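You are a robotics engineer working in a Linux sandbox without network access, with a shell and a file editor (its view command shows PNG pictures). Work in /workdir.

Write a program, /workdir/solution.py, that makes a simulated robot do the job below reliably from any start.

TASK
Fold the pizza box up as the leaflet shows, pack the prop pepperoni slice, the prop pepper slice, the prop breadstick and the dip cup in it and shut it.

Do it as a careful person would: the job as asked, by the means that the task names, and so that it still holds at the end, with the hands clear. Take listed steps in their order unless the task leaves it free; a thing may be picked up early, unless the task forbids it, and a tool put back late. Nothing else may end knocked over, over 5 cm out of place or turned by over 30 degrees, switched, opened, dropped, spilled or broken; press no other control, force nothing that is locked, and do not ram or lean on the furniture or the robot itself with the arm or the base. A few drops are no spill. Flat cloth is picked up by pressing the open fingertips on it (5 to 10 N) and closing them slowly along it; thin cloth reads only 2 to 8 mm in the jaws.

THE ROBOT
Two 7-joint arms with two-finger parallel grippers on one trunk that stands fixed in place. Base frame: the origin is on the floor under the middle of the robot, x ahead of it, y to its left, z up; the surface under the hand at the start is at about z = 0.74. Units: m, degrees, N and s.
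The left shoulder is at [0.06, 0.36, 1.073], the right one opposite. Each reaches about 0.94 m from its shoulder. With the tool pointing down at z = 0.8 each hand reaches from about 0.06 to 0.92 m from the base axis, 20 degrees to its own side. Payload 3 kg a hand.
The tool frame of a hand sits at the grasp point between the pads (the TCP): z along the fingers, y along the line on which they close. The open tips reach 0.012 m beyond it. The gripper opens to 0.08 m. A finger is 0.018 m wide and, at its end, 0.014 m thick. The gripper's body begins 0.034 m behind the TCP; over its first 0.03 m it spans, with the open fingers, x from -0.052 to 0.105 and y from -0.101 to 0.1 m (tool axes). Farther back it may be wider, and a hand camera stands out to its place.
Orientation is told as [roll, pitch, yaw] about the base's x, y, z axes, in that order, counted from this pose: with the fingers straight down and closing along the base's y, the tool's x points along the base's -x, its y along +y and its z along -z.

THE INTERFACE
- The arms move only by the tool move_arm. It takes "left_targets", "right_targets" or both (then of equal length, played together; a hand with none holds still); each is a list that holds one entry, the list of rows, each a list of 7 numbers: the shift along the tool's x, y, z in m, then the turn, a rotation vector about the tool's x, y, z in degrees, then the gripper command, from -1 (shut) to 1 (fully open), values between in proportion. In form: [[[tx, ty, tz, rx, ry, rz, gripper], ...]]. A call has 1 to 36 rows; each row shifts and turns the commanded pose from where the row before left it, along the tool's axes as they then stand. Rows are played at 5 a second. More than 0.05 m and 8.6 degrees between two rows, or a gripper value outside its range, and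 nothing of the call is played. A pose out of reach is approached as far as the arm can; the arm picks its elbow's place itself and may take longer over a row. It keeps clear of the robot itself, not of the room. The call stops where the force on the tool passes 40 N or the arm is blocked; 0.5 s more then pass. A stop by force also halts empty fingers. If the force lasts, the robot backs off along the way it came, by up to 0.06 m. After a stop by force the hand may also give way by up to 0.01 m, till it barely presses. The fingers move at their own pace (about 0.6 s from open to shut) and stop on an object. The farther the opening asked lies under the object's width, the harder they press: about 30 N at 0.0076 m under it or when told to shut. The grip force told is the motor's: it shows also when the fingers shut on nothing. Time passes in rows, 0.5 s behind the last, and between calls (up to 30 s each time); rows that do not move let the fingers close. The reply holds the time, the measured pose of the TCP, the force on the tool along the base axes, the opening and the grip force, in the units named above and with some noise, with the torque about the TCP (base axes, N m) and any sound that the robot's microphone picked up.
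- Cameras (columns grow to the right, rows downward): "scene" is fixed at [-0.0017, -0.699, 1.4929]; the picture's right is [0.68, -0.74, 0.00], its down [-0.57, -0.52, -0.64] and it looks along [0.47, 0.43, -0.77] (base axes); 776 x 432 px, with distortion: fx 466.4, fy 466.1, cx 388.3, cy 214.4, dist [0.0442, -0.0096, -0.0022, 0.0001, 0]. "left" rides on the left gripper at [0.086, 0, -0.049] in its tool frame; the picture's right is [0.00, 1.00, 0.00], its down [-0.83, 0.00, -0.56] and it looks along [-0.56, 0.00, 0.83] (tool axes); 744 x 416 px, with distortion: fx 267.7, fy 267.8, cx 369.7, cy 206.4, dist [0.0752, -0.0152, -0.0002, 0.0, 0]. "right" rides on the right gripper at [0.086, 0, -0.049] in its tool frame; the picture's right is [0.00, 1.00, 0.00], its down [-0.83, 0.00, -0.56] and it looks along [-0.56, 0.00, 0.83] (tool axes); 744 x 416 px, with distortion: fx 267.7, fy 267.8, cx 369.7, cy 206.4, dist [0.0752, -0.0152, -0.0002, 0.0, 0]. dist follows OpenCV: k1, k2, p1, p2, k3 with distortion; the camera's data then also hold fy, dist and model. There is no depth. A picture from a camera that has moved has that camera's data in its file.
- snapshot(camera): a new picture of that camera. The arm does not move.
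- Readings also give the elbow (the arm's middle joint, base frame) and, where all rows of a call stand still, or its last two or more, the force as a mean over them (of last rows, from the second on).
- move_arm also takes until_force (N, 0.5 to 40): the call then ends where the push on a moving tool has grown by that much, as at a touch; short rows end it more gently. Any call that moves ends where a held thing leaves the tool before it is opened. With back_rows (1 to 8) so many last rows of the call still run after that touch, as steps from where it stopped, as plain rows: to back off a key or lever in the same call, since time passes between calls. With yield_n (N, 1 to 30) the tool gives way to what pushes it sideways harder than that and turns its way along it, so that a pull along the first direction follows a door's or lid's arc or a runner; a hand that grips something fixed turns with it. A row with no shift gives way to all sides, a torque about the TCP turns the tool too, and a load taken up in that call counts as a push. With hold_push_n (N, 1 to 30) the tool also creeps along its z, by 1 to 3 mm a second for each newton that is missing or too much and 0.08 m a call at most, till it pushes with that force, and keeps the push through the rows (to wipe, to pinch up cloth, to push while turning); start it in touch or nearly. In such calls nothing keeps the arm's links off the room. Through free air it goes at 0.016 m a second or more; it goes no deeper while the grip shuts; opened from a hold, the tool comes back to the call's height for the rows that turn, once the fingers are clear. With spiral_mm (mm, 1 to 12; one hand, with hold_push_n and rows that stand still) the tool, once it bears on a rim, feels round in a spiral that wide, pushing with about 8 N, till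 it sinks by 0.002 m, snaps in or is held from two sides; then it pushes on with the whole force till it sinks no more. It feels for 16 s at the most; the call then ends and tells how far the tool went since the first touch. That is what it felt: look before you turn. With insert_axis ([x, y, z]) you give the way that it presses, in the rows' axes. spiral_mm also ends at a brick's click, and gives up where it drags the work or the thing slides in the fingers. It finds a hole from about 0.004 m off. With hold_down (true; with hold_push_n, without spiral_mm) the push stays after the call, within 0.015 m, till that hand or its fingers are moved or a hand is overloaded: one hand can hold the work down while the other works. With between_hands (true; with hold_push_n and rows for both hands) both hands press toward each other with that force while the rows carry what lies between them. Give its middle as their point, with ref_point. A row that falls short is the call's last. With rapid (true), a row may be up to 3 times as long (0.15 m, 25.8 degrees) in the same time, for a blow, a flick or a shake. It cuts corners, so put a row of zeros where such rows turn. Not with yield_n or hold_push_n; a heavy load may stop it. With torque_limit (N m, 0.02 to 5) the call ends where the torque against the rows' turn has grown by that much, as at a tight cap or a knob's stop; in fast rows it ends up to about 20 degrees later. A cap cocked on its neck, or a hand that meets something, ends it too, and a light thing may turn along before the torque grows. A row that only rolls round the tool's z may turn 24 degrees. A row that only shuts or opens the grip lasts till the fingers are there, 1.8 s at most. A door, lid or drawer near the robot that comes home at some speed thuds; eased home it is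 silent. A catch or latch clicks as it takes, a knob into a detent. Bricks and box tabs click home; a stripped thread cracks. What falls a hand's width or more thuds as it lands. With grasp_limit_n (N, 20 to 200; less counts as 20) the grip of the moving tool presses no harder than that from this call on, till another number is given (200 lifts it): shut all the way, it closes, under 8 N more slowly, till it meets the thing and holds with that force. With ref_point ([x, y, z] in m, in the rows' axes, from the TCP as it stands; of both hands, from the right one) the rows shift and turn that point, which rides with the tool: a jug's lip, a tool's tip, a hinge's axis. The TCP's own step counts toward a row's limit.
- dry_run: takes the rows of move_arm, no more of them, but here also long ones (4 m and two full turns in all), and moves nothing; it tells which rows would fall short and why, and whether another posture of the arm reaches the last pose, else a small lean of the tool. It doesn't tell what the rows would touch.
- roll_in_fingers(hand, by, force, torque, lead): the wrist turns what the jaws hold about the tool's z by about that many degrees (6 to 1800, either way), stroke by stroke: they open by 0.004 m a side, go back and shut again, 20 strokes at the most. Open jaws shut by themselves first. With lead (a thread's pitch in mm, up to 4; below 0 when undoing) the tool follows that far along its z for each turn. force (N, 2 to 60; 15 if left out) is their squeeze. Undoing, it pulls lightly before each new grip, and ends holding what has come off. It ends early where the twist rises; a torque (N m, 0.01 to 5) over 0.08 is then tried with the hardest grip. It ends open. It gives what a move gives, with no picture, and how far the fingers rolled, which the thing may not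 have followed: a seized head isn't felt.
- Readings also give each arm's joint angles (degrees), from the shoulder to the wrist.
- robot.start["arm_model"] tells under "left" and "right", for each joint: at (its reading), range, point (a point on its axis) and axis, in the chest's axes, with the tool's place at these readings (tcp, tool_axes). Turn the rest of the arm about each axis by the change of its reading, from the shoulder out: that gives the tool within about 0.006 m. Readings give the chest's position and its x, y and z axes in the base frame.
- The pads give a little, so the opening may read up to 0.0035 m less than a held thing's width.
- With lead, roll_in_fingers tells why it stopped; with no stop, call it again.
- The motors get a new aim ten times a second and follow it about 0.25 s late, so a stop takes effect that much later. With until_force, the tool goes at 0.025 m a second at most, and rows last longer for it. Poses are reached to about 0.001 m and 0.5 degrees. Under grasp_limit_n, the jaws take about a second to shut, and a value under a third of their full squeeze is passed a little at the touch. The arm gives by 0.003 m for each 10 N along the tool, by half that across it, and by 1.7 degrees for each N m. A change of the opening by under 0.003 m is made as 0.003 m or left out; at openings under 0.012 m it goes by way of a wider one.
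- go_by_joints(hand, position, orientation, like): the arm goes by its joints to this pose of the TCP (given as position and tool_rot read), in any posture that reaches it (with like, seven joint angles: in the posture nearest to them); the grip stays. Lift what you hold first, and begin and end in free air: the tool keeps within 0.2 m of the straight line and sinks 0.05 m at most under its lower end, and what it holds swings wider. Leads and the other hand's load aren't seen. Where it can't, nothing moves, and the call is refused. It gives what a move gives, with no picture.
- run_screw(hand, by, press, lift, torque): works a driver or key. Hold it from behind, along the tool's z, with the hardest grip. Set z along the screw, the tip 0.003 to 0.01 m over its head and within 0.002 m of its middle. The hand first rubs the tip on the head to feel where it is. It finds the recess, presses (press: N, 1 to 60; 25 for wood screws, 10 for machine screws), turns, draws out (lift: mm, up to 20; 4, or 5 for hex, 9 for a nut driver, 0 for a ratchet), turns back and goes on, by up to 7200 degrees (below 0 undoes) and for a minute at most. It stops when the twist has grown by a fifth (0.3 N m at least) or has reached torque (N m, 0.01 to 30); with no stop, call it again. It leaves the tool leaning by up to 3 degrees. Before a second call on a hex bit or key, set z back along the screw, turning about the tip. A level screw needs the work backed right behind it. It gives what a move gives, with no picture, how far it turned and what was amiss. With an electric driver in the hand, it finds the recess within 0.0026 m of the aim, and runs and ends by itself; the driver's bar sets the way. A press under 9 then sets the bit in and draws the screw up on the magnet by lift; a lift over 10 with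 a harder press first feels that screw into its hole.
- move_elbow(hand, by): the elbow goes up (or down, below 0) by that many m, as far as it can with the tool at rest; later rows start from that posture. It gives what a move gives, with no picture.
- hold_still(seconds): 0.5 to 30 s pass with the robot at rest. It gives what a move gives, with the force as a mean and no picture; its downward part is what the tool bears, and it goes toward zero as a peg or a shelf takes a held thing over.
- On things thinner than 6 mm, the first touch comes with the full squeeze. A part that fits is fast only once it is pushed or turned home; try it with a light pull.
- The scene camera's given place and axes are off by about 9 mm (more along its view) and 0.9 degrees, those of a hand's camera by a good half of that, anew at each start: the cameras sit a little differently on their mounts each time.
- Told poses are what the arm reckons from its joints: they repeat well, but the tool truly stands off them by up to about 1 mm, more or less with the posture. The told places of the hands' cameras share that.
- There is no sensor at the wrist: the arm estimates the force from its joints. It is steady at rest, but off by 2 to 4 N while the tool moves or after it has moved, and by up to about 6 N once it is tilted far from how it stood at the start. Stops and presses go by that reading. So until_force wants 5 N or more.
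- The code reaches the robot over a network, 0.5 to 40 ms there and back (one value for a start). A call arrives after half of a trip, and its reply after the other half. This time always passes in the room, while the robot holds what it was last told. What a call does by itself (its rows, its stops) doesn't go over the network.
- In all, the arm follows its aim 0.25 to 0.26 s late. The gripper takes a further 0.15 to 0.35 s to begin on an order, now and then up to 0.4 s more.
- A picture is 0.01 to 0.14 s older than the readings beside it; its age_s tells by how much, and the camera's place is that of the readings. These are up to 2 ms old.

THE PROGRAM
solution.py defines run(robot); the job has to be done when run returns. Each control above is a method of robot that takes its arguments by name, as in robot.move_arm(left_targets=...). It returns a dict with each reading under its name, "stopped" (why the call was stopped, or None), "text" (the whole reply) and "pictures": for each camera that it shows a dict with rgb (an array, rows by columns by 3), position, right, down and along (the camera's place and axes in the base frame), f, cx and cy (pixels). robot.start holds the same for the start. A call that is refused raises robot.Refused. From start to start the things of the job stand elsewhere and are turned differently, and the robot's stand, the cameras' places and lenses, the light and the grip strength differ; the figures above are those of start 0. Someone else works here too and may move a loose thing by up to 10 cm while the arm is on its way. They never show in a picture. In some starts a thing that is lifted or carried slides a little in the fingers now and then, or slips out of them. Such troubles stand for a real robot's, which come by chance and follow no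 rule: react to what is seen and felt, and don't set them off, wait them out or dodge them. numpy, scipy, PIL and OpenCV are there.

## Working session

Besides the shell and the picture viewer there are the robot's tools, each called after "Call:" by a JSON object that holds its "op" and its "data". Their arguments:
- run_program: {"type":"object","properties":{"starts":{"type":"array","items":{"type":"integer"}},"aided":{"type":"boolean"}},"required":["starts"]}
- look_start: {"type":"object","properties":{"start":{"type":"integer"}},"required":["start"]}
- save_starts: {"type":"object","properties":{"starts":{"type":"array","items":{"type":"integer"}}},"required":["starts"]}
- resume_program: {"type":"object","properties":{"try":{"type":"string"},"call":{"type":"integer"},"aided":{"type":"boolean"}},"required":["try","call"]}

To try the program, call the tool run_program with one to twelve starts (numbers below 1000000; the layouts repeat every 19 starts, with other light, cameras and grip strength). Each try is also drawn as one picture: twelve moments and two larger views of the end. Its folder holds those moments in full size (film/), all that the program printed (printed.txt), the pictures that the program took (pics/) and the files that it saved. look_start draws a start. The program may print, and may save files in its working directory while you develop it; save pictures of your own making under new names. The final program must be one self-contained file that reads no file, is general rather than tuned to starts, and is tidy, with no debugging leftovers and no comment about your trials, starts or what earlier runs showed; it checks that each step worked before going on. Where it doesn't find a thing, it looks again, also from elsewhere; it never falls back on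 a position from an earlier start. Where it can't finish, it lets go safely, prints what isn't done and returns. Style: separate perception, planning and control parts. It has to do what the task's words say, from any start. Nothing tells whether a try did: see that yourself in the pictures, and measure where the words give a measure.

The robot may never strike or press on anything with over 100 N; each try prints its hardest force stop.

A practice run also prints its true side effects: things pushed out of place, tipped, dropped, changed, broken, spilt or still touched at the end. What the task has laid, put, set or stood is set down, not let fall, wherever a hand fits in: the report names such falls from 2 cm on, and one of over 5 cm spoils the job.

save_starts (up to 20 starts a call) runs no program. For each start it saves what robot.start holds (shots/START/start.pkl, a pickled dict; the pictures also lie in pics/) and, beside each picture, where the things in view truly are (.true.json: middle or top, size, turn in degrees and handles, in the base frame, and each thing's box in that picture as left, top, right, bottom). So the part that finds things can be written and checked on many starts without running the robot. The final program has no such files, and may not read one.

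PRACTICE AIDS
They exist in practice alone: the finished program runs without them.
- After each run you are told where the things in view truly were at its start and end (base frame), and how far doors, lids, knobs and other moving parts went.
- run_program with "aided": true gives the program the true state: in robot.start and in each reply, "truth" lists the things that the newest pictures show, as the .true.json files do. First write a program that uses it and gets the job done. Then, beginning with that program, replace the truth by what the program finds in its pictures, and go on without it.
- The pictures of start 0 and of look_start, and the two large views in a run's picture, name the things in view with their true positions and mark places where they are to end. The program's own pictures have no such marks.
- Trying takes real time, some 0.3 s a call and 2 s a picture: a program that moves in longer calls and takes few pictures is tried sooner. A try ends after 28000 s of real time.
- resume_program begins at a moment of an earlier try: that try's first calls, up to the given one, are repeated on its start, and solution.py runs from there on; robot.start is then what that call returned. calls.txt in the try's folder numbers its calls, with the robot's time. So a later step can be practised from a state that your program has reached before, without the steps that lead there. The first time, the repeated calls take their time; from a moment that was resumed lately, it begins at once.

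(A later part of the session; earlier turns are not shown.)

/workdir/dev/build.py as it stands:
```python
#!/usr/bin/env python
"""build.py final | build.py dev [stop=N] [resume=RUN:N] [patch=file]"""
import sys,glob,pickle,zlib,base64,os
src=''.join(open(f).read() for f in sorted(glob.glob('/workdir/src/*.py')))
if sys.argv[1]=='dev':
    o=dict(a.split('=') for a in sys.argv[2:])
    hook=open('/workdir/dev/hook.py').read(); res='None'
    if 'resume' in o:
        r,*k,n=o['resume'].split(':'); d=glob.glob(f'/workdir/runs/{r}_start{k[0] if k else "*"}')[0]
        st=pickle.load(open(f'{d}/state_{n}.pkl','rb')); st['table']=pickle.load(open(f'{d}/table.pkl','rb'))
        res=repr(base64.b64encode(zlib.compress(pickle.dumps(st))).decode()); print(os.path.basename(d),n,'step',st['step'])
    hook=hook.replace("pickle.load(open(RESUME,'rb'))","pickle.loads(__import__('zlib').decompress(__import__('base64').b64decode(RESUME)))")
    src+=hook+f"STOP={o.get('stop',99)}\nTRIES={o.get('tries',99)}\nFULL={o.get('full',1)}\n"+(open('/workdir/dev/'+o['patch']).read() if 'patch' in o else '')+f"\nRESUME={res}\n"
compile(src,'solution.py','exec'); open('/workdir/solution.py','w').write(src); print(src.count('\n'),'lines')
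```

```bash
cd /workdir && sed -n 230,256p src/d_control.py; sed -n 155,215p src/c_planning.py; python - <<'E'
L=[l.split() for l in open('/workdir/runs/118_start198/calls.txt') if l[0].isdigit()]
t=[float(l[1]) for l in L]
print(' '.join(f"{l[0]}:{l[3][:2]}{t[i]-t[i-1]:.1f}" for i,l in enumerate(L[:130]) if i))
E
ls runs/118_start198/pics | grep png | head -50 | tr '\n' ' '
```

```text
    def push(self, hand, path, box):
        """Push the flat blank along, with the fingertips just clear of the table."""
        arms, start = self.arms, path[0]
        self.make_way(hand, path)
        arms.move(hand, [standoff(hovering(start), self.table)])
        self.hover(hand, start, box)
        arms.move(hand, [shifted(start, 20 * Z), shifted(start, 8 * Z)])
        arms.sync(hand)
        arms.touch(hand, [shifted(start, 3 * Z), shifted(start, -2.5 * Z)], 0.5)
        level = max(-0.3, arms.measured(hand).position[2] - start.position[2])
        if level > CARD:
            raise Setback('the fingers came down on something')
        arms.move(hand, [shifted(start, (level + 2.5) * Z)])
        arms.sync(hand)
        arms.move(hand, [shifted(pose, (level + 1.3) * Z) for pose in path], 8, 3)
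        back = shifted(path[-1], 5 * unit(path[-2].position - path[-1].position) + 3 * Z)
        arms.move(hand, [back, hovering(back), standoff(hovering(back), self.table)])

    def take_wall(self, box, name):
        """Grip a standing wall; returns the hand and its pose."""
        hand, pose = 'right' if name == 'near wall' else 'left', wall_grip(box, name)
        over = shifted(pose, -4.5 * box.axes[:, 0] * (name == 'near wall'))._replace(opening=32)
        self.hover(hand, over, box)
        self.holding[hand] = 32
        self.arms.move(hand, [over] + [pose._replace(opening=0)] * 5, grasp_limit_n=FIRM)
        return hand, pose

    [(np.array([s * u, v, 0.0]), -s * X) for s in (-1, 1)
     for u, v in [(SIDE_U + WALL, v) for v in (-72, -35, 15, 70)] + [(WING_U + WING, v) for v in (-225, -285)]]
    + [(np.array([u, FLAP_V - FLAP, 0.0]), Y) for u in (-45, 0, 45)] + [(np.array([0.0, 202.0, 0.0]), -Y)])
Push = namedtuple('Push', 'hand spot path result')


def pushed(box, spot, length):
    """The box after a push square to its edge that takes its middle so far."""
    point, inward = spot
    angle = np.degrees(length * np.cross(point - BLANK_MIDDLE, inward)[2] / BLANK_GYRATION ** 2)
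    middle = box.to_table(BLANK_MIDDLE + length * np.sinc(angle / 360) * turn(Z, angle / 2) @ inward)
    yaw = box.pose[2] + angle
    return box.moved_to([*(middle - turn(Z, yaw) @ BLANK_MIDDLE)[:2], yaw])


def push_path(box, spot, length, yaw, lean):
    """Poses of fingers, slightly apart, whose narrow side skims the table behind the edge. The first is short of it."""
    point, inward = spot
    axes = hand_axes(yaw, lean, inward)
    corner = low_corner(axes[:, 0] @ inward)
    return [on_box(pushed(box, spot, done), point - gap * inward + CORNER * Z, axes, 13, corner)
            for done, gap in [(0, 16)] + [(done, 3.6) for done in np.linspace(0, length, 2 + int(length / 25))]]


def plan_push(box, goal, table, props, avoid=()):
    """The one push that takes the blank nearest to the goal, other than by these pairs of hand and spot."""
    def distance(b):
        gap = b.to_table(BLANK_MIDDLE) - Box(*goal).to_table(BLANK_MIDDLE)
        return np.hypot(np.linalg.norm(gap), 1.3 * BLANK_GYRATION * np.radians(wrap(b.pose[2] - goal[2])))

    def room(points):
        gaps = [np.linalg.norm(points[:, None, :2] - p.hull[::3, :2], axis=2).min() for p in props]
        return min([table.fixed_room(points).min()] + gaps)

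    rim = EDGES.points[::4]
    needed = min(15, room(box.to_table(rim)) - 4)
    options = [(distance(pushed(box, spot, length)), index, length)
               for index, spot in enumerate(PUSH_SPOTS) for length in range(8, 200, 8)]
    for left_over, index, length in sorted(options):
        if left_over > distance(box) - 3:
            break
        spot = PUSH_SPOTS[index]
        stages = [pushed(box, spot, done) for done in np.linspace(0, length, 6)[1:]]
        if any(room(b.to_table(rim)) < needed or table.edge_room(b.to_table(BLANK_MIDDLE)) < 90 for b in stages):
            continue
        square = np.degrees(np.arctan2(spot[1][1], spot[1][0]))
        hands = HANDS if box.to_table(spot[0])[1] > 0 else HANDS[::-1]
        for lean, hand in [(lean, hand) for lean in (0, 12, 24) for hand in hands if (hand, index) not in avoid]:
            for yaw in sorted((square, square + 180), key=lambda a: abs(wrap(a + box.pose[2] + 20 * OUTWARD[hand]))):
                path = push_path(box, spot, length, yaw, lean)
                if (all(can_take(hand, pose, table) for pose in path + [hovering(path[0])])
                        and room(np.vstack(finger_shapes(path[0]))) > 10):
                    return Push(hand, index, path, stages[-1])
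    return None


# --- Taking and setting down the props --------------------------------------------------

Grasp = namedtuple('Grasp', 'hand pose width upright')
# span: the room that the prop takes between the open fingers; offset: how far off its middle they take it
Side = namedtuple('Side', 'yaw width span offset penalty')
2:mo1.6 3:mo1.9 4:sn0.0 5:sn0.0 6:mo0.7 7:mo1.1 8:mo2.8 9:go1.4 10:sn0.0 11:sn0.0 12:mo0.7 13:mo0.9 14:mo2.9 15:sn0.0 16:sn0.1 17:mo3.1 18:mo1.5 19:mo5.9 20:sn0.0 21:sn0.0 22:mo3.4 23:sn0.0 24:mo1.9 25:sn0.0 26:mo1.7 27:mo3.3 28:mo0.9 29:mo2.5 30:mo2.1 31:mo1.9 32:mo1.7 33:mo0.8 34:mo0.9 35:mo3.7 36:sn0.0 37:sn0.0 38:mo4.4 39:mo1.9 40:mo1.5 41:sn0.0 42:mo1.4 43:mo5.0 44:mo0.7 45:mo4.7 46:mo1.6 47:mo0.7 48:mo2.2 49:mo4.0 50:go1.3 51:sn0.0 52:sn0.0 53:mo4.2 54:mo3.6 55:mo1.1 56:sn0.0 57:mo1.4 58:mo4.6 59:mo0.7 60:mo5.9 61:mo1.7 62:mo0.7 63:mo0.9 64:mo3.2 65:go1.6 66:sn0.0 67:sn0.1 68:mo3.3 69:mo1.7 70:mo1.1 71:sn0.0 72:mo1.4 73:mo4.1 74:mo0.8 75:mo3.9 76:mo1.5 77:mo0.7 78:mo0.9 79:mo3.1 80:sn0.0 81:sn0.1 82:mo3.4 83:mo2.1 84:mo1.1 85:sn0.0 86:mo1.4 87:mo4.7 88:mo0.7 89:mo3.0 90:mo1.7 91:mo2.4 92:mo1.1 93:mo0.7 94:mo2.2 95:mo3.1 96:sn0.1 97:sn0.0 98:mo1.4 99:mo0.9 100:mo1.9 101:sn0.0 102:sn0.0 103:mo3.6 104:mo1.1 105:sn0.0 106:mo1.3 107:mo4.6 108:mo0.7 109:mo1.9 110:mo1.5 111:mo0.7 112:mo0.9 113:mo3.1 114:sn0.0 115:sn0.0 116:mo1.4 117:mo0.9 118:mo1.3 119:sn0.0 120:sn0.0 121:mo0.8 122:mo0.9 123:mo3.1 124:sn0.0 125:sn0.0 126:mo0.8 127:mo0.9 128:mo2.7 129:sn0.0 130:sn0.0
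000_left.png 000_right.png 000_scene.png 004_left.png 005_right.png 012_left.png 013_right.png 017_left.png 018_right.png 024_left.png 025_right.png 027_left.png 030_left.png 044_left.png 045_right.png 050_right.png 063_left.png 064_right.png 069_right.png 083_left.png 084_right.png 089_right.png 100_left.png 101_right.png 106_right.png 119_left.png 120_right.png 125_left.png 126_right.png 129_left.png 140_left.png 141_right.png 145_left.png 146_right.png 151_left.png 152_right.png 156_left.png 157_right.png 162_left.png 163_right.png 167_left.png 168_right.png 170_left.png 172_left.png 185_left.png 186_right.png 188_left.png 192_left.png 193_right.png 199_left.png 
```

```bash
cd /workdir && cat > dev/p_stop.py <<'E'
def run(robot):
    s=robot.start; print(s['text'][:900])
    for t in robot.snapshot(camera='right').get('truth',[]):
        if 'now' in t and abs(t['now'])>1: print(t['name'],t['now'])
        if t['name']=='pizza box': print(t['centre'],t.get('yaw'))
    robot.snapshot(camera='scene')
E
python dev/build.py dev full=0 patch=p_stop.py
```

```text
2195 lines
```

Call:
{"op": "resume_program", "data": {"try": "118_start198", "call": 89, "aided": true}}

```text
start 198: the program ran to its end; ended at 149 s after 2 calls; force stops 1, the hardest at 40 N; side effects: none; picture: runs/124_start198/film.png
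truly, at the start (base frame, m): pizza box middle [0.645, -0.125, 0.741], turned -146.0 degrees; prop pepperoni slice middle [0.64, 0.156, 0.751], turned -128.0 degrees; pizza box inside top [0.646, -0.127, 0.743], turned -146.0 degrees; prop pepper slice middle [0.849, 0.175, 0.751], turned -16.0 degrees; prop breadstick middle [0.827, 0.062, 0.751], turned -27.0 degrees; dip cup middle [0.76, 0.222, 0.753], turned -15.0 degrees; pizza box right side middle [0.548, -0.19, 0.741], turned to 0.0 degrees (shut 90.0, open 0.0); pizza box right back ear middle [0.616, -0.292, 0.741], turned to 0.0 degrees (shut 90.0, open 0.0); pizza box back wall middle [0.713, -0.227, 0.741], turned to -0.0 degrees (shut 90.0, open 0.0); pizza box right front ear middle [0.48, -0.089, 0.741], turned to -0.0 degrees (shut 90.0, open 0.0); pizza box front wall middle [0.577, -0.024, 0.741], turned to -0.0 degrees (shut 90.0, open 0.0); pizza box wall top middle [0.561, 0.0, 0.741], turned to 0.0 degrees (shut 90.0, open 0.0); pizza box left side middle [0.743, -0.06, 0.741], turned to 0.0 degrees (shut 90.0, open 0.0); pizza box inner wall middle [0.546, 0.024, 0.741], turned to 0.0 degrees (shut 90.0, open 0.0); pizza box left back ear middle [0.81, -0.162, 0.741], turned to 0.0 degrees (shut 90.0, open 0.0); pizza box left front ear middle [0.675, 0.041, 0.741], turned to -0.0 degrees (shut 90.0, open 0.0)
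truly, at the end (base frame, m): pizza box middle [0.495, -0.081, 0.742], turned -178.0 degrees; prop pepperoni slice middle [0.674, 0.155, 0.751], turned -173.0 degrees; pizza box inside top [0.495, -0.083, 0.743], turned -178.0 degrees; prop pepper slice middle [0.849, 0.175, 0.751], turned -16.0 degrees; prop breadstick middle [0.827, 0.062, 0.751], turned -27.0 degrees; dip cup middle [0.76, 0.222, 0.753], turned -15.0 degrees; pizza box right side middle [0.378, -0.085, 0.742], turned to -0.0 degrees (shut 90.0, open 0.0); pizza box right front ear middle [0.374, 0.037, 0.742], turned to 0.1 degrees (shut 90.0, open 0.0); pizza box right back ear middle [0.382, -0.207, 0.742], turned to 0.0 degrees (shut 90.0, open 0.0); pizza box front wall middle [0.491, 0.041, 0.742], turned to -0.0 degrees (shut 90.0, open 0.0); pizza box wall top middle [0.49, 0.07, 0.742], turned to 0.0 degrees (shut 90.0, open 0.0); pizza box back wall middle [0.499, -0.203, 0.742], turned to -0.0 degrees (shut 90.0, open 0.0); pizza box inner wall middle [0.489, 0.098, 0.742], turned to -0.0 degrees (shut 90.0, open 0.0); pizza box right lid wing middle [0.397, -0.327, 0.742], turned to 0.0 degrees (shut 90.0, open 0.0); pizza box left side middle [0.612, -0.077, 0.742], turned to 0.0 degrees (shut 90.0, open 0.0); pizza box left front ear middle [0.608, 0.046, 0.742], turned to 0.0 degrees (shut 90.0, open 0.0)
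truly, parts that move: pizza box right side turns from 90 (shut) to 0 (open) degrees: 0 at the start, 0 to 0 on the way, -0 at the end; pizza box right back ear turns from 90 (shut) to 0 (open) degrees: 0 at the start, 0 to 0 on the way, 0 at the end; pizza box back wall turns from 90 (shut) to 0 (open) degrees: -0 at the start, -0 to -0 on the way, -0 at the end; pizza box right front ear turns from 90 (shut) to 0 (open) degrees: -0 at the start, -0 to 0.1 on the way, 0.1 at the end; pizza box front wall turns from 90 (shut) to 0 (open) degrees: -0 at the start, -0 to -0 on the way, -0 at the end; pizza box wall top turns from 90 (shut) to 0 (open) degrees: 0 at the start, 0 to 0 on the way, 0 at the end; pizza box left side turns from 90 (shut) to 0 (open) degrees: 0 at the start, -0.1 to 0 on the way, 0 at the end; pizza box inner wall turns from 90 (shut) to 0 (open) degrees: 0 at the start, 0 to 0 on the way, -0 at the end
clock: 148.7
left_position: [0.3999, 0.5401, 1.0397]
left_tool_rot: [0.0, 0.0, 0.0]
left_force: [1.1, 0.4, 0.1]
left_torque: [0.0, 0.48, -0.27]
left_gripper_width: 0.0794
left_finger_force: 0.1
left_joint angles: [25.2, -41.1, -49.6, 148.6, -33.5, 65.1, -0.7]
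left_elbow: [-0.065, 0.4882, 1.3459]
right_position: [0.3425, -0.0632, 0.7526]
right_tool_rot: [0.3, 0.4, 0.4]
right_force: [-0.9, -0.9, -0.5]
right_torque: [-0.09, 0.09, 0.03]
right_gripper_width: 0.0129
right_finger_force: 0.1
right_joint angles: [29.7, 23.7, 10.4, 149.8, -27.8, 7.9, 66.4]
right_elbow: [0.2271, -0.2472, 1.3302]
right joints allow a turn about the tool's z of: [120.0, -310.0]
chest position: [0.0001, 0.0001, 1.073]
chest axes: [[1.0, 0.0, -0.0001], [0.0, 1.0, 0.0], [0.0001, 0.0, 1.0]]
stops so far: 1, the hardest at 40 N
stopped in row 11 (right hand): the force on the tool passed its limit at 40 N (the readings ar
[0.495, -0.081, 0.742] -178.0
```

```bash
cd /workdir && python dev/build.py final && cmp solution.py dev/final_117.py && echo restored
```

```text
2082 lines
restored
```

Call:
{"op": "run_program", "data": {"starts": [210,211,212,213,215,216,217,218,219,220,222,223]}}

```text
start 210: the program ran to its end; ended at 930 s after 493 calls; force stops 0; side effects: none; picture: runs/125_start210/film.png
truly, at the start (base frame, m): pizza box middle [0.555, -0.224, 0.741], turned 174.0 degrees; prop pepperoni slice middle [0.566, 0.167, 0.751], turned 0.0 degrees; pizza box inside top [0.555, -0.226, 0.743], turned 174.0 degrees; prop pepper slice middle [0.709, 0.087, 0.751], turned -121.0 degrees; prop breadstick middle [0.54, 0.056, 0.751], turned -166.0 degrees; dip cup middle [0.737, 0.233, 0.753], turned -179.0 degrees; pizza box right side middle [0.438, -0.212, 0.741], turned to 0.0 degrees (shut 90.0, open 0.0); pizza box back wall middle [0.543, -0.346, 0.741], turned to -0.0 degrees (shut 90.0, open 0.0); pizza box right back ear middle [0.426, -0.334, 0.741], turned to 0.0 degrees (shut 90.0, open 0.0); pizza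 box front wall middle [0.567, -0.102, 0.741], turned to -0.0 degrees (shut 90.0, open 0.0); pizza box left side middle [0.671, -0.236, 0.741], turned to 0.0 degrees (shut 90.0, open 0.0); pizza box right front ear middle [0.45, -0.091, 0.741], turned to -0.0 degrees (shut 90.0, open 0.0); pizza box wall top middle [0.57, -0.074, 0.741], turned to -0.0 degrees (shut 90.0, open 0.0); pizza box left back ear middle [0.659, -0.357, 0.741], turned to 0.0 degrees (shut 90.0, open 0.0); pizza box inner wall middle [0.573, -0.045, 0.741], turned to 0.0 degrees (shut 90.0, open 0.0); pizza box left front ear middle [0.683, -0.114, 0.741], turned to -0.0 degrees (shut 90.0, open 0.0)
truly, at the end (base frame, m): pizza box middle [0.491, 0.092, 0.741], turned -178.0 degrees; pizza box wall top middle [0.488, 0.185, 0.793], turned to 84.3 degrees (shut 90.0, open 0.0); pizza box right front ear middle [0.426, 0.183, 0.767], turned to 89.6 degrees (shut 90.0, open 0.0); pizza box front wall middle [0.488, 0.188, 0.767], turned to 89.5 degrees (shut 90.0, open 0.0); pizza box inner wall middle [0.488, 0.181, 0.768], turned to 94.9 degrees (shut 90.0, open 0.0); pizza box lid flap middle [0.488, 0.177, 0.765], turned to 85.7 degrees (shut 90.0, open 0.0); pizza box lid middle [0.491, 0.085, 0.789], turned to 94.1 degrees (shut 90.0, open 0.0); pizza box right side middle [0.399, 0.089, 0.767], turned to 89.6 degrees (shut 90.0, open 0.0); pizza box right lid wing middle [0.406, 0.085, 0.769], turned to 95.3 degrees (shut 90.0, open 0.0); pizza box left lid wing middle [0.577, 0.09, 0.769], turned to 93.3 degrees (shut 90.0, open 0.0); pizza box left side middle [0.582, 0.094, 0.767], turned to 89.6 degrees (shut 90.0, open 0.0); pizza box right back ear middle [0.43, -0.004, 0.767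], turned to 89.6 degrees (shut 90.0, open 0.0); pizza box back wall middle [0.494, -0.006, 0.767], turned to 87.9 degrees (shut 90.0, open 0.0)
truly, parts that move: pizza box right side turns from 90 (shut) to 0 (open) degrees: 0 at the start, 0 to 142.3 on the way, 89.6 at the end; pizza box back wall turns from 90 (shut) to 0 (open) degrees: -0 at the start, -0.8 to 90.5 on the way, 87.9 at the end; pizza box right back ear turns from 90 (shut) to 0 (open) degrees: 0 at the start, -17.2 to 148 on the way, 89.6 at the end; pizza box front wall turns from 90 (shut) to 0 (open) degrees: -0 at the start, -0 to 91.2 on the way, 89.5 at the end; pizza box left side turns from 90 (shut) to 0 (open) degrees: 0 at the start, 0 to 146.1 on the way, 89.6 at the end; pizza box right front ear turns from 90 (shut) to 0 (open) degrees: -0 at the start, -17.2 to 148.3 on the way, 89.6 at the end; pizza box wall top turns from 90 (shut) to 0 (open) degrees: -0 at the start, -0 to 98.1 on the way, 84.3 at the end; pizza box left back ear turns from 90 (shut) to 0 (open) degrees: 0 at the start, -27.7 to 150.7 on the way, 89.4 at the end
clear the props away: the prop is not where it was seen
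The box is folded, packed and shut.

start 211: the program ran to its end; ended at 71 s after 53 calls; force stops 0; side effects: none; picture: runs/125_start211/film.png
truly, at the start (base frame, m): pizza box middle [0.619, -0.096, 0.741], turned 175.0 degrees; prop pepperoni slice middle [0.863, 0.255, 0.751], turned -178.0 degrees; pizza box inside top [0.619, -0.098, 0.743], turned 175.0 degrees; prop pepper slice middle [0.635, 0.196, 0.751], turned -89.0 degrees; prop breadstick middle [0.702, 0.346, 0.751], turned 120.0 degrees; dip cup middle [0.475, 0.231, 0.753], turned 51.0 degrees; pizza box right side middle [0.502, -0.086, 0.741], turned to 0.0 degrees (shut 90.0, open 0.0); pizza box right back ear middle [0.493, -0.208, 0.741], turned to 0.0 degrees (shut 90.0, open 0.0); pizza box back wall middle [0.609, -0.218, 0.741], turned to -0.0 degrees (shut 90.0, open 0.0); pizza box right front ear middle [0.512, 0.036, 0.741], turned to -0.0 degrees (shut 90.0, open 0.0); pizza box front wall middle [0.629, 0.026, 0.741], turned to -0.0 degrees (shut 90.0, open 0.0); pizza box wall top middle [0.631, 0.055, 0.741], turned to -0.0 degrees (shut 90.0, open 0.0); pizza box left side middle [0.736, -0.105, 0.741], turned to 0.0 degrees (shut 90.0, open 0.0); pizza box inner wall middle [0.633, 0.083, 0.741], turned to 0.0 degrees (shut 90.0, open 0.0); pizza box left back ear middle [0.726, -0.227, 0.741], turned to 0.0 degrees (shut 90.0, open 0.0); pizza box right lid wing middle [0.493, -0.329, 0.741], turned to 0.0 degrees (shut 90.0, open 0.0)
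truly, at the end (base frame, m): pizza box middle [0.619, -0.096, 0.741], turned 175.0 degrees; prop pepperoni slice middle [0.863, 0.255, 0.751], turned -178.0 degrees; pizza box inside top [0.619, -0.098, 0.743], turned 175.0 degrees; prop pepper slice middle [0.635, 0.196, 0.751], turned -89.0 degrees; prop breadstick middle [0.702, 0.346, 0.751], turned 120.0 degrees; dip cup middle [0.475, 0.231, 0.753], turned 51.0 degrees; pizza box right lid wing middle [0.493, -0.329, 0.741], turned to 0.0 degrees (shut 90.0, open 0.0); pizza box lid middle [0.6, -0.334, 0.741], turned to 0.0 degrees (shut 90.0, open 0.0); pizza box lid flap middle [0.591, -0.446, 0.741], turned to 0.0 degrees (shut 90.0, open 0.0); pizza box right back ear middle [0.493, -0.208, 0.741], turned to 0.0 degrees (shut 90.0, open 0.0); pizza box back wall middle [0.609, -0.218, 0.741], turned to -0.0 degrees (shut 90.0, open 0.0); pizza box left lid wing middle [0.706, -0.346, 0.741], turned to 0.0 degrees (shut 90.0, open 0.0); pizza box inner wall middle [0.633, 0.083, 0.741], turned to 0.0 degrees (shut 90.0, open 0.0); pizza box right front ear middle [0.512, 0.036, 0.741], turned to -0.0 degrees (shut 90.0, open 0.0); pizza box wall top middle [0.631, 0.055, 0.741], turned to -0.0 degrees (shut 90.0, open 0.0); pizza box front wall middle [0.629, 0.026, 0.741], turned to -0.0 degrees (shut 90.0, open 0.0)
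truly, parts that move: pizza box right side turns from 90 (shut) to 0 (open) degrees: 0 at the start, 0 to 0 on the way, 0 at the end; pizza box right back ear turns from 90 (shut) to 0 (open) degrees: 0 at the start, 0 to 0 on the way, 0 at the end; pizza box back wall turns from 90 (shut) to 0 (open) degrees: -0 at the start, -0 to -0 on the way, -0 at the end; pizza box right front ear turns from 90 (shut) to 0 (open) degrees: -0 at the start, -0 to -0 on the way, -0 at the end; pizza box front wall turns from 90 (shut) to 0 (open) degrees: -0 at the start, -0 to -0 on the way, -0 at the end; pizza box wall top turns from 90 (shut) to 0 (open) degrees: -0 at the start, -0 to -0 on the way, -0 at the end; pizza box left side turns from 90 (shut) to 0 (open) degrees: 0 at the start, 0 to 0 on the way, 0 at the end; pizza box inner wall turns from 90 (shut) to 0 (open) degrees: 0 at the start, 0 to 0 on the way, 0 at the end
Stopped: the blank or a prop is nowhere to be seen. Not done: find the blank and the props, lay the blank out, fetch the props, fold the side walls, fold the ears, fold the front wall, fold the flap and the wings, stand the lid up, pack the props, shut the box.

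start 212: the program ran to its end; ended at 1045 s after 579 calls; force stops 0; side effects: none; picture: runs/125_start212/film.png
truly, at the start (base frame, m): pizza box middle [0.643, -0.117, 0.741], turned 150.0 degrees; prop pepperoni slice middle [0.478, 0.217, 0.751], turned 111.0 degrees; pizza box inside top [0.643, -0.119, 0.743], turned 150.0 degrees; prop pepper slice middle [0.646, 0.308, 0.751], turned 128.0 degrees; prop breadstick middle [0.779, 0.35, 0.751], turned -109.0 degrees; dip cup middle [0.541, 0.36, 0.753], turned -30.0 degrees; pizza box right side middle [0.542, -0.058, 0.741], turned to 0.0 degrees (shut 90.0, open 0.0); pizza box back wall middle [0.582, -0.223, 0.741], turned to -0.0 degrees (shut 90.0, open 0.0); pizza box right back ear middle [0.481, -0.164, 0.741], turned to 0.0 degrees (shut 90.0, open 0.0); pizza box left side middle [0.745, -0.176, 0.741], turned to 0.0 degrees (shut 90.0, open 0.0); pizza box front wall middle [0.705, -0.011, 0.741], turned to -0.0 degrees (shut 90.0, open 0.0); pizza box left back ear middle [0.683, -0.281, 0.741], turned to 0.0 degrees (shut 90.0, open 0.0); pizza box right front ear middle [0.604, 0.048, 0.741], turned to -0.0 degrees (shut 90.0, open 0.0); pizza box wall top middle [0.719, 0.013, 0.741], turned to -0.0 degrees (shut 90.0, open 0.0); pizza box lid middle [0.523, -0.324, 0.741], turned to 0.0 degrees (shut 90.0, open 0.0); pizza box right lid wing middle [0.429, -0.273, 0.741], turned to 0.0 degrees (shut 90.0, open 0.0)
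truly, at the end (base frame, m): pizza box middle [0.488, 0.092, 0.741], turned -177.0 degrees; pizza box wall top middle [0.483, 0.186, 0.793], turned to 84.2 degrees (shut 90.0, open 0.0); pizza box right front ear middle [0.421, 0.182, 0.767], turned to 89.6 degrees (shut 90.0, open 0.0); pizza box front wall middle [0.483, 0.189, 0.767], turned to 89.5 degrees (shut 90.0, open 0.0); pizza box inner wall middle [0.483, 0.182, 0.768], turned to 94.9 degrees (shut 90.0, open 0.0); pizza box lid flap middle [0.484, 0.177, 0.767], turned to 86.0 degrees (shut 90.0, open 0.0); pizza box lid middle [0.489, 0.085, 0.79], turned to 93.8 degrees (shut 90.0, open 0.0); pizza box right lid wing middle [0.403, 0.083, 0.77], turned to 94.1 degrees (shut 90.0, open 0.0); pizza box right side middle [0.397, 0.087, 0.767], turned to 89.5 degrees (shut 90.0, open 0.0); pizza box left side middle [0.58, 0.097, 0.767], turned to 89.5 degrees (shut 90.0, open 0.0); pizza box right back ear middle [0.431, -0.005, 0.767], turned to 89.4 degrees (shut 90.0, open 0.0); pizza box back wall middle [0.494, -0.005, 0.767], turned to 87.7 degrees (shut 90.0, open 0.0)
truly, parts that move: pizza box right side turns from 90 (shut) to 0 (open) degrees: 0 at the start, 0 to 142.7 on the way, 89.5 at the end; pizza box back wall turns from 90 (shut) to 0 (open) degrees: -0 at the start, -0.9 to 90.5 on the way, 87.7 at the end; pizza box right back ear turns from 90 (shut) to 0 (open) degrees: 0 at the start, -18.2 to 150.4 on the way, 89.4 at the end; pizza box left side turns from 90 (shut) to 0 (open) degrees: 0 at the start, 0 to 146.2 on the way, 89.5 at the end; pizza box front wall turns from 90 (shut) to 0 (open) degrees: -0 at the start, -0 to 91.2 on the way, 89.5 at the end; pizza box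 left back ear turns from 90 (shut) to 0 (open) degrees: 0 at the start, -27.7 to 148.7 on the way, 89.4 at the end; pizza box right front ear turns from 90 (shut) to 0 (open) degrees: -0 at the start, -18.2 to 148.6 on the way, 89.6 at the end; pizza box wall top turns from 90 (shut) to 0 (open) degrees: -0 at the start, -0 to 98 on the way, 84.2 at the end
The box is folded, packed and shut.

start 213: the program ran to its end; ended at 911 s after 470 calls; force stops 0; side effects: none; picture: runs/125_start213/film.png
truly, at the start (base frame, m): pizza box middle [0.577, -0.093, 0.741], turned 178.0 degrees; prop pepperoni slice middle [0.571, 0.389, 0.751], turned 32.0 degrees; pizza box inside top [0.577, -0.095, 0.743], turned 178.0 degrees; prop pepper slice middle [0.692, 0.187, 0.751], turned -151.0 degrees; prop breadstick middle [0.502, 0.203, 0.751], turned -101.0 degrees; dip cup middle [0.365, 0.243, 0.753], turned 131.0 degrees; pizza box back wall middle [0.574, -0.215, 0.741], turned to -0.0 degrees (shut 90.0, open 0.0); pizza box right back ear middle [0.457, -0.211, 0.741], turned to 0.0 degrees (shut 90.0, open 0.0); pizza box left back ear middle [0.691, -0.218, 0.741], turned to 0.0 degrees (shut 90.0, open 0.0); pizza box right side middle [0.46, -0.09, 0.741], turned to 0.0 degrees (shut 90.0, open 0.0); pizza box left side middle [0.694, -0.096, 0.741], turned to 0.0 degrees (shut 90.0, open 0.0); pizza box lid middle [0.57, -0.332, 0.741], turned to 0.0 degrees (shut 90.0, open 0.0); pizza box right lid wing middle [0.463, -0.333, 0.741], turned to 0.0 degrees (shut 90.0, open 0.0); pizza box left lid wing middle [0.677, -0.338, 0.741], turned to 0.0 degrees (shut 90.0, open 0.0); pizza box front wall middle [0.58, 0.029, 0.741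], turned to -0.0 degrees (shut 90.0, open 0.0); pizza box right front ear middle [0.463, 0.033, 0.741], turned to -0.0 degrees (shut 90.0, open 0.0)
truly, at the end (base frame, m): pizza box wall top middle [0.488, 0.189, 0.793], turned to 83.7 degrees (shut 90.0, open 0.0); pizza box right front ear middle [0.426, 0.187, 0.767], turned to 89.6 degrees (shut 90.0, open 0.0); pizza box front wall middle [0.488, 0.192, 0.767], turned to 89.5 degrees (shut 90.0, open 0.0); pizza box inner wall middle [0.488, 0.185, 0.768], turned to 95.5 degrees (shut 90.0, open 0.0); pizza box lid flap middle [0.489, 0.181, 0.765], turned to 88.1 degrees (shut 90.0, open 0.0); pizza box lid middle [0.491, 0.09, 0.789], turned to 92.1 degrees (shut 90.0, open 0.0); pizza box right lid wing middle [0.405, 0.091, 0.769], turned to 93.8 degrees (shut 90.0, open 0.0); pizza box right side middle [0.399, 0.093, 0.767], turned to 89.5 degrees (shut 90.0, open 0.0); pizza box left side middle [0.582, 0.097, 0.767], turned to 89.5 degrees (shut 90.0, open 0.0); pizza box right back ear middle [0.429, 0.0, 0.767], turned to 89.6 degrees (shut 90.0, open 0.0); pizza box back wall middle [0.493, -0.001, 0.767], turned to 90.0 degrees (shut 90.0, open 0.0)
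truly, parts that move: pizza box back wall turns from 90 (shut) to 0 (open) degrees: -0 at the start, -0.6 to 90.5 on the way, 90 at the end; pizza box right back ear turns from 90 (shut) to 0 (open) degrees: 0 at the start, -12.8 to 150.8 on the way, 89.6 at the end; pizza box left back ear turns from 90 (shut) to 0 (open) degrees: 0 at the start, -27.9 to 150.1 on the way, 89.6 at the end; pizza box right side turns from 90 (shut) to 0 (open) degrees: 0 at the start, 0 to 140.8 on the way, 89.5 at the end; pizza box left side turns from 90 (shut) to 0 (open) degrees: 0 at the start, -0.1 to 146.6 on the way, 89.5 at the end; pizza box lid turns from 90 (shut) to 0 (open) degrees: 0 at the start, -1.6 to 92.1 on the way, 92.1 at the end; pizza box right lid wing turns from 90 (shut) to 0 (open) degrees: 0 at the start, 0 to 157.5 on the way, 93.8 at the end; pizza box left lid wing turns from 90 (shut) to 0 (open) degrees: 0 at the start, 0 to 158.9 on the way, 94.6 at the end
The box is folded, packed and shut.

start 215: the program ran to its end; ended at 1015 s after 537 calls; force stops 0; side effects: none; picture: runs/125_start215/film.png
truly, at the start (base frame, m): pizza box middle [0.645, -0.218, 0.741], turned 179.0 degrees; prop pepperoni slice middle [0.489, 0.01, 0.751], turned -38.0 degrees; pizza box inside top [0.645, -0.22, 0.743], turned 179.0 degrees; prop pepper slice middle [0.884, 0.08, 0.751], turned -9.0 degrees; prop breadstick middle [0.602, 0.091, 0.751], turned 55.0 degrees; dip cup middle [0.72, 0.073, 0.753], turned -36.0 degrees; pizza box right side middle [0.528, -0.216, 0.741], turned to 0.0 degrees (shut 90.0, open 0.0); pizza box right back ear middle [0.526, -0.338, 0.741], turned to 0.0 degrees (shut 90.0, open 0.0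); pizza box back wall middle [0.643, -0.34, 0.741], turned to -0.0 degrees (shut 90.0, open 0.0); pizza box right front ear middle [0.53, -0.094, 0.741], turned to -0.0 degrees (shut 90.0, open 0.0); pizza box right lid wing middle [0.534, -0.459, 0.741], turned to 0.0 degrees (shut 90.0, open 0.0); pizza box front wall middle [0.647, -0.096, 0.741], turned to -0.0 degrees (shut 90.0, open 0.0); pizza box lid middle [0.641, -0.457, 0.741], turned to 0.0 degrees (shut 90.0, open 0.0); pizza box wall top middle [0.648, -0.067, 0.741], turned to -0.0 degrees (shut 90.0, open 0.0); pizza box inner wall middle [0.648, -0.039, 0.741], turned to 0.0 degrees (shut 90.0, open 0.0); pizza box left side middle [0.762, -0.22, 0.741], turned to 0.0 degrees (shut 90.0, open 0.0)
truly, at the end (base frame, m): pizza box wall top middle [0.485, 0.19, 0.793], turned to 83.7 degrees (shut 90.0, open 0.0); pizza box right front ear middle [0.423, 0.188, 0.767], turned to 89.6 degrees (shut 90.0, open 0.0); pizza box front wall middle [0.485, 0.193, 0.767], turned to 89.5 degrees (shut 90.0, open 0.0); pizza box inner wall middle [0.485, 0.186, 0.768], turned to 95.5 degrees (shut 90.0, open 0.0); pizza box lid flap middle [0.485, 0.182, 0.765], turned to 88.1 degrees (shut 90.0, open 0.0); pizza box lid middle [0.488, 0.091, 0.789], turned to 92.1 degrees (shut 90.0, open 0.0); pizza box right lid wing middle [0.402, 0.092, 0.769], turned to 94.7 degrees (shut 90.0, open 0.0); pizza box right side middle [0.396, 0.094, 0.767], turned to 89.5 degrees (shut 90.0, open 0.0); pizza box left side middle [0.579, 0.099, 0.767], turned to 89.5 degrees (shut 90.0, open 0.0); pizza box right back ear middle [0.427, 0.001, 0.767], turned to 89.6 degrees (shut 90.0, open 0.0); pizza box back wall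 middle [0.49, 0.0, 0.767], turned to 89.9 degrees (shut 90.0, open 0.0)
truly, parts that move: pizza box right side turns from 90 (shut) to 0 (open) degrees: 0 at the start, 0 to 141.5 on the way, 89.5 at the end; pizza box right back ear turns from 90 (shut) to 0 (open) degrees: 0 at the start, -14.3 to 150.7 on the way, 89.6 at the end; pizza box back wall turns from 90 (shut) to 0 (open) degrees: -0 at the start, -0.9 to 90.5 on the way, 89.9 at the end; pizza box right front ear turns from 90 (shut) to 0 (open) degrees: -0 at the start, -14.3 to 149.9 on the way, 89.6 at the end; pizza box right lid wing turns from 90 (shut) to 0 (open) degrees: 0 at the start, 0 to 159 on the way, 94.7 at the end; pizza box front wall turns from 90 (shut) to 0 (open) degrees: -0 at the start, -0 to 91.2 on the way, 89.5 at the end; pizza box lid turns from 90 (shut) to 0 (open) degrees: 0 at the start, -1.6 to 92.1 on the way, 92.1 at the end; pizza box wall top turns from 90 (shut) to 0 (open) degrees: -0 at the start, -0 to 98 on the way, 83.7 at the end
pack the dip cup: the prop is not where it was seen
The box is folded, packed and shut.

start 216: the program ran to its end; ended at 900 s after 459 calls; force stops 0; side effects: none; picture: runs/125_start216/film.png
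truly, at the start (base frame, m): pizza box middle [0.631, -0.15, 0.741], turned -178.0 degrees; prop pepperoni slice middle [0.604, 0.209, 0.751], turned -155.0 degrees; pizza box inside top [0.631, -0.151, 0.743], turned -178.0 degrees; prop pepper slice middle [0.715, 0.135, 0.751], turned -155.0 degrees; prop breadstick middle [0.464, 0.268, 0.751], turned 82.0 degrees; dip cup middle [0.711, 0.286, 0.753], turned -162.0 degrees; pizza box right side middle [0.514, -0.154, 0.741], turned to 0.0 degrees (shut 90.0, open 0.0); pizza box right back ear middle [0.518, -0.275, 0.741], turned to 0.0 degrees (shut 90.0, open 0.0); pizza box back wall middle [0.635, -0.272, 0.741], turned to -0.0 degrees (shut 90.0, open 0.0); pizza box right front ear middle [0.51, -0.031, 0.741], turned to -0.0 degrees (shut 90.0, open 0.0); pizza box front wall middle [0.627, -0.028, 0.741], turned to -0.0 degrees (shut 90.0, open 0.0); pizza box left side middle [0.748, -0.146, 0.741], turned to 0.0 degrees (shut 90.0, open 0.0); pizza box wall top middle [0.626, 0.001, 0.741], turned to -0.0 degrees (shut 90.0, open 0.0); pizza box right lid wing middle [0.532, -0.396, 0.741], turned to 0.0 degrees (shut 90.0, open 0.0); pizza box left back ear middle [0.752, -0.268, 0.741], turned to 0.0 degrees (shut 90.0, open 0.0); pizza box lid middle [0.639, -0.389, 0.741], turned to 0.0 degrees (shut 90.0, open 0.0)
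truly, at the end (base frame, m): pizza box middle [0.491, 0.089, 0.741], turned -178.0 degrees; pizza box wall top middle [0.487, 0.183, 0.793], turned to 84.7 degrees (shut 90.0, open 0.0); pizza box right front ear middle [0.425, 0.181, 0.767], turned to 89.6 degrees (shut 90.0, open 0.0); pizza box front wall middle [0.487, 0.186, 0.767], turned to 89.5 degrees (shut 90.0, open 0.0); pizza box inner wall middle [0.488, 0.179, 0.768], turned to 94.4 degrees (shut 90.0, open 0.0); pizza box lid flap middle [0.488, 0.175, 0.765], turned to 85.7 degrees (shut 90.0, open 0.0); pizza box lid middle [0.491, 0.083, 0.789], turned to 94.1 degrees (shut 90.0, open 0.0); pizza box right side middle [0.399, 0.086, 0.767], turned to 89.6 degrees (shut 90.0, open 0.0); pizza box right lid wing middle [0.405, 0.083, 0.769], turned to 94.4 degrees (shut 90.0, open 0.0); pizza box left side middle [0.582, 0.093, 0.767], turned to 89.6 degrees (shut 90.0, open 0.0); pizza box right back ear middle [0.431, -0.006, 0.767], turned to 89.5 degrees (shut 90.0, open 0.0); pizza box back wall middle [0.494, -0.008, 0.767], turned to 87.9 degrees (shut 90.0, open 0.0)
truly, parts that move: pizza box right side turns from 90 (shut) to 0 (open) degrees: 0 at the start, 0 to 142.8 on the way, 89.6 at the end; pizza box right back ear turns from 90 (shut) to 0 (open) degrees: 0 at the start, -18.5 to 149.4 on the way, 89.5 at the end; pizza box back wall turns from 90 (shut) to 0 (open) degrees: -0 at the start, -0.7 to 90.5 on the way, 87.9 at the end; pizza box right front ear turns from 90 (shut) to 0 (open) degrees: -0 at the start, -18.6 to 150.5 on the way, 89.6 at the end; pizza box front wall turns from 90 (shut) to 0 (open) degrees: -0 at the start, -0 to 91.2 on the way, 89.5 at the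 end; pizza box left side turns from 90 (shut) to 0 (open) degrees: 0 at the start, -0.1 to 146.7 on the way, 89.6 at the end; pizza box wall top turns from 90 (shut) to 0 (open) degrees: -0 at the start, -0 to 97.9 on the way, 84.7 at the end; pizza box right lid wing turns from 90 (shut) to 0 (open) degrees: 0 at the start, 0 to 159.4 on the way, 94.4 at the end
The box is folded, packed and shut.

start 217: the program ran to its end; ended at 1040 s after 546 calls; force stops 1, the hardest at 50 N; side effects: none; picture: runs/125_start217/film.png
truly, at the start (base frame, m): pizza box middle [0.645, -0.125, 0.741], turned -146.0 degrees; prop pepperoni slice middle [0.64, 0.156, 0.751], turned -128.0 degrees; pizza box inside top [0.646, -0.127, 0.743], turned -146.0 degrees; prop pepper slice middle [0.849, 0.175, 0.751], turned -16.0 degrees; prop breadstick middle [0.827, 0.062, 0.751], turned -27.0 degrees; dip cup middle [0.76, 0.222, 0.753], turned -15.0 degrees; pizza box right back ear middle [0.616, -0.292, 0.741], turned to 0.0 degrees (shut 90.0, open 0.0); pizza box back wall middle [0.713, -0.227, 0.741], turned to -0.0 degrees (shut 90.0, open 0.0); pizza box right side middle [0.548, -0.19, 0.741], turned to 0.0 degrees (shut 90.0, open 0.0); pizza box right lid wing middle [0.691, -0.387, 0.741], turned to 0.0 degrees (shut 90.0, open 0.0); pizza box lid middle [0.778, -0.324, 0.741], turned to 0.0 degrees (shut 90.0, open 0.0); pizza box inner wall middle [0.546, 0.024, 0.741], turned to 0.0 degrees (shut 90.0, open 0.0); pizza box left back ear middle [0.81, -0.162, 0.741], turned to 0.0 degrees (shut 90.0, open 0.0); pizza box wall top middle [0.561, 0.0, 0.741], turned to 0.0 degrees (shut 90.0, open 0.0); pizza box right front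 ear middle [0.48, -0.089, 0.741], turned to -0.0 degrees (shut 90.0, open 0.0); pizza box left side middle [0.743, -0.06, 0.741], turned to 0.0 degrees (shut 90.0, open 0.0)
truly, at the end (base frame, m): pizza box middle [0.49, 0.094, 0.741], turned -178.0 degrees; pizza box wall top middle [0.486, 0.187, 0.793], turned to 85.4 degrees (shut 90.0, open 0.0); pizza box right front ear middle [0.424, 0.184, 0.767], turned to 89.6 degrees (shut 90.0, open 0.0); pizza box front wall middle [0.486, 0.19, 0.767], turned to 89.5 degrees (shut 90.0, open 0.0); pizza box inner wall middle [0.486, 0.183, 0.768], turned to 93.8 degrees (shut 90.0, open 0.0); pizza box lid flap middle [0.487, 0.179, 0.765], turned to 86.6 degrees (shut 90.0, open 0.0); pizza box lid middle [0.49, 0.087, 0.789], turned to 93.3 degrees (shut 90.0, open 0.0); pizza box right side middle [0.399, 0.09, 0.767], turned to 89.5 degrees (shut 90.0, open 0.0); pizza box right lid wing middle [0.405, 0.087, 0.769], turned to 94.4 degrees (shut 90.0, open 0.0); pizza box left side middle [0.582, 0.098, 0.767], turned to 89.5 degrees (shut 90.0, open 0.0); pizza box right back ear middle [0.431, -0.002, 0.767], turned to 89.5 degrees (shut 90.0, open 0.0); pizza box back wall middle [0.494, -0.003, 0.767], turned to 88.6 degrees (shut 90.0, open 0.0)
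truly, parts that move: pizza box right back ear turns from 90 (shut) to 0 (open) degrees: 0 at the start, -17.1 to 149.9 on the way, 89.5 at the end; pizza box back wall turns from 90 (shut) to 0 (open) degrees: -0 at the start, -0.9 to 90.5 on the way, 88.6 at the end; pizza box right side turns from 90 (shut) to 0 (open) degrees: 0 at the start, -0.1 to 142.3 on the way, 89.5 at the end; pizza box right lid wing turns from 90 (shut) to 0 (open) degrees: 0 at the start, 0 to 158.5 on the way, 94.4 at the end; pizza box lid turns from 90 (shut) to 0 (open) degrees: 0 at the start, -1.6 to 93.3 on the way, 93.3 at the end; pizza box inner wall turns from 90 (shut) to 0 (open) degrees: 0 at the start, 0 to 108.5 on the way, 93.8 at the end; pizza box left back ear turns from 90 (shut) to 0 (open) degrees: 0 at the start, -27.9 to 149.1 on the way, 89.5 at the end; pizza box wall top turns from 90 (shut) to 0 (open) degrees: 0 at the start, 0 to 97.8 on the way, 85.4 at the end
bring the box to its place: stopped in row 11 (right hand): the force on the tool passed its limit at 50 N (the readings are from after the stop); the commanded pose is now the measured one
The box is folded, packed and shut.

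start 218: the program ran to its end; ended at 967 s after 519 calls; force stops 0; side effects: none; picture: runs/125_start218/film.png
truly, at the start (base frame, m): pizza box middle [0.561, -0.149, 0.741], turned -148.0 degrees; prop pepperoni slice middle [0.809, 0.055, 0.751], turned -153.0 degrees; pizza box inside top [0.562, -0.151, 0.743], turned -148.0 degrees; prop pepper slice middle [0.699, 0.053, 0.751], turned -107.0 degrees; prop breadstick middle [0.699, 0.206, 0.751], turned -41.0 degrees; dip cup middle [0.584, 0.103, 0.753], turned -127.0 degrees; pizza box right back ear middle [0.527, -0.314, 0.741], turned to 0.0 degrees (shut 90.0, open 0.0); pizza box right side middle [0.462, -0.211, 0.741], turned to 0.0 degrees (shut 90.0, open 0.0); pizza box back wall middle [0.626, -0.253, 0.741], turned to -0.0 degrees (shut 90.0, open 0.0); pizza box left front ear middle [0.595, 0.017, 0.741], turned to -0.0 degrees (shut 90.0, open 0.0); pizza box inner wall middle [0.466, 0.003, 0.741], turned to 0.0 degrees (shut 90.0, open 0.0); pizza box right lid wing middle [0.599, -0.412, 0.741], turned to 0.0 degrees (shut 90.0, open 0.0); pizza box lid middle [0.688, -0.352, 0.741], turned to 0.0 degrees (shut 90.0, open 0.0); pizza box right front ear middle [0.397, -0.108, 0.741], turned to -0.0 degrees (shut 90.0, open 0.0); pizza box left back ear middle [0.725, -0.19, 0.741], turned to 0.0 degrees (shut 90.0, open 0.0); pizza box left side middle [0.66, -0.087, 0.741], turned to 0.0 degrees (shut 90.0, open 0.0)
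truly, at the end (base frame, m): pizza box wall top middle [0.486, 0.185, 0.793], turned to 85.3 degrees (shut 90.0, open 0.0); pizza box right front ear middle [0.424, 0.183, 0.767], turned to 89.6 degrees (shut 90.0, open 0.0); pizza box front wall middle [0.486, 0.188, 0.767], turned to 89.5 degrees (shut 90.0, open 0.0); pizza box inner wall middle [0.486, 0.181, 0.768], turned to 93.9 degrees (shut 90.0, open 0.0); pizza box lid flap middle [0.486, 0.177, 0.765], turned to 88.1 degrees (shut 90.0, open 0.0); pizza box lid middle [0.488, 0.086, 0.789], turned to 92.1 degrees (shut 90.0, open 0.0); pizza box right lid wing middle [0.403, 0.087, 0.769], turned to 94.5 degrees (shut 90.0, open 0.0); pizza box right side middle [0.396, 0.089, 0.767], turned to 89.5 degrees (shut 90.0, open 0.0); pizza box left side middle [0.58, 0.093, 0.767], turned to 89.5 degrees (shut 90.0, open 0.0); pizza box right back ear middle [0.427, -0.004, 0.767], turned to 89.6 degrees (shut 90.0, open 0.0); pizza box back wall middle [0.491, -0.006, 0.767], turned to 89.9 degrees (shut 90.0, open 0.0)
truly, parts that move: pizza box right back ear turns from 90 (shut) to 0 (open) degrees: 0 at the start, -18.6 to 149.5 on the way, 89.6 at the end; pizza box right side turns from 90 (shut) to 0 (open) degrees: 0 at the start, 0 to 142.9 on the way, 89.5 at the end; pizza box back wall turns from 90 (shut) to 0 (open) degrees: -0 at the start, -0.8 to 90.5 on the way, 89.9 at the end; pizza box left front ear turns from 90 (shut) to 0 (open) degrees: -0 at the start, -27.9 to 148.8 on the way, 89.6 at the end; pizza box inner wall turns from 90 (shut) to 0 (open) degrees: 0 at the start, 0 to 109.2 on the way, 93.9 at the end; pizza box right lid wing turns from 90 (shut) to 0 (open) degrees: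 0 at the start, 0 to 158.6 on the way, 94.5 at the end; pizza box lid turns from 90 (shut) to 0 (open) degrees: 0 at the start, -1.6 to 92.1 on the way, 92.1 at the end; pizza box right front ear turns from 90 (shut) to 0 (open) degrees: -0 at the start, -18.7 to 149 on the way, 89.6 at the end
The box is folded, packed and shut.

start 219: the program ran to its end; ended at 993 s after 520 calls; force stops 0; side effects: none; picture: runs/125_start219/film.png
truly, at the start (base frame, m): pizza box middle [0.468, -0.335, 0.741], turned -178.0 degrees; prop pepperoni slice middle [0.595, 0.032, 0.751], turned 152.0 degrees; pizza box inside top [0.468, -0.336, 0.743], turned -178.0 degrees; prop pepper slice middle [0.461, 0.044, 0.751], turned -16.0 degrees; prop breadstick middle [0.653, 0.13, 0.751], turned -54.0 degrees; dip cup middle [0.717, 0.036, 0.753], turned -40.0 degrees; pizza box back wall middle [0.472, -0.457, 0.741], turned to -0.0 degrees (shut 90.0, open 0.0); pizza box right side middle [0.351, -0.339, 0.741], turned to 0.0 degrees (shut 90.0, open 0.0); pizza box left side middle [0.585, -0.331, 0.741], turned to 0.0 degrees (shut 90.0, open 0.0); pizza box right back ear middle [0.355, -0.46, 0.741], turned to 0.0 degrees (shut 90.0, open 0.0); pizza box inner wall middle [0.461, -0.155, 0.741], turned to 0.0 degrees (shut 90.0, open 0.0); pizza box front wall middle [0.463, -0.212, 0.741], turned to -0.0 degrees (shut 90.0, open 0.0); pizza box left back ear middle [0.589, -0.452, 0.741], turned to 0.0 degrees (shut 90.0, open 0.0); pizza box wall top middle [0.462, -0.184, 0.741], turned to -0.0 degrees (shut 90.0, open 0.0); pizza box right front ear middle [0.347, -0.216, 0.741], turned to -0.0 degrees (shut 90.0, open 0.0); pizza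 box left front ear middle [0.58, -0.208, 0.741], turned to -0.0 degrees (shut 90.0, open 0.0)
truly, at the end (base frame, m): pizza box middle [0.449, 0.093, 0.741], turned -178.0 degrees; pizza box wall top middle [0.446, 0.186, 0.793], turned to 86.0 degrees (shut 90.0, open 0.0); pizza box right front ear middle [0.384, 0.184, 0.767], turned to 89.6 degrees (shut 90.0, open 0.0); pizza box front wall middle [0.446, 0.189, 0.767], turned to 89.5 degrees (shut 90.0, open 0.0); pizza box inner wall middle [0.446, 0.182, 0.768], turned to 93.1 degrees (shut 90.0, open 0.0); pizza box lid flap middle [0.446, 0.178, 0.765], turned to 85.9 degrees (shut 90.0, open 0.0); pizza box lid middle [0.449, 0.086, 0.789], turned to 94.0 degrees (shut 90.0, open 0.0); pizza box right side middle [0.357, 0.09, 0.767], turned to 89.6 degrees (shut 90.0, open 0.0); pizza box right lid wing middle [0.364, 0.086, 0.769], turned to 94.6 degrees (shut 90.0, open 0.0); pizza box left side middle [0.541, 0.095, 0.767], turned to 89.6 degrees (shut 90.0, open 0.0); pizza box right back ear middle [0.389, -0.003, 0.767], turned to 89.9 degrees (shut 90.0, open 0.0); pizza box back wall middle [0.452, -0.005, 0.767], turned to 88.0 degrees (shut 90.0, open 0.0)
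truly, parts that move: pizza box back wall turns from 90 (shut) to 0 (open) degrees: -0 at the start, -0.7 to 90.5 on the way, 88 at the end; pizza box right side turns from 90 (shut) to 0 (open) degrees: 0 at the start, 0 to 142 on the way, 89.6 at the end; pizza box left side turns from 90 (shut) to 0 (open) degrees: 0 at the start, 0 to 146.8 on the way, 89.6 at the end; pizza box right back ear turns from 90 (shut) to 0 (open) degrees: 0 at the start, -16.2 to 147.5 on the way, 89.9 at the end; pizza box inner wall turns from 90 (shut) to 0 (open) degrees: 0 at the start, 0 to 108.3 on the way, 93.1 at the end; pizza box front wall turns from 90 (shut) to 0 (open) degrees: -0 at the start, -0.4 to 91.1 on the way, 89.5 at the end; pizza box left back ear turns from 90 (shut) to 0 (open) degrees: 0 at the start, -27.9 to 151.3 on the way, 89.4 at the end; pizza box wall top turns from 90 (shut) to 0 (open) degrees: -0 at the start, -0 to 97.7 on the way, 86 at the end
clear the props away: stopped in row 4 (left hand): the held thing left the tool; the commanded pose is now the measured one
The box is folded, packed and shut.

start 220: the program ran to its end; ended at 972 s after 510 calls; force stops 0; side effects: none; picture: runs/125_start220/film.png
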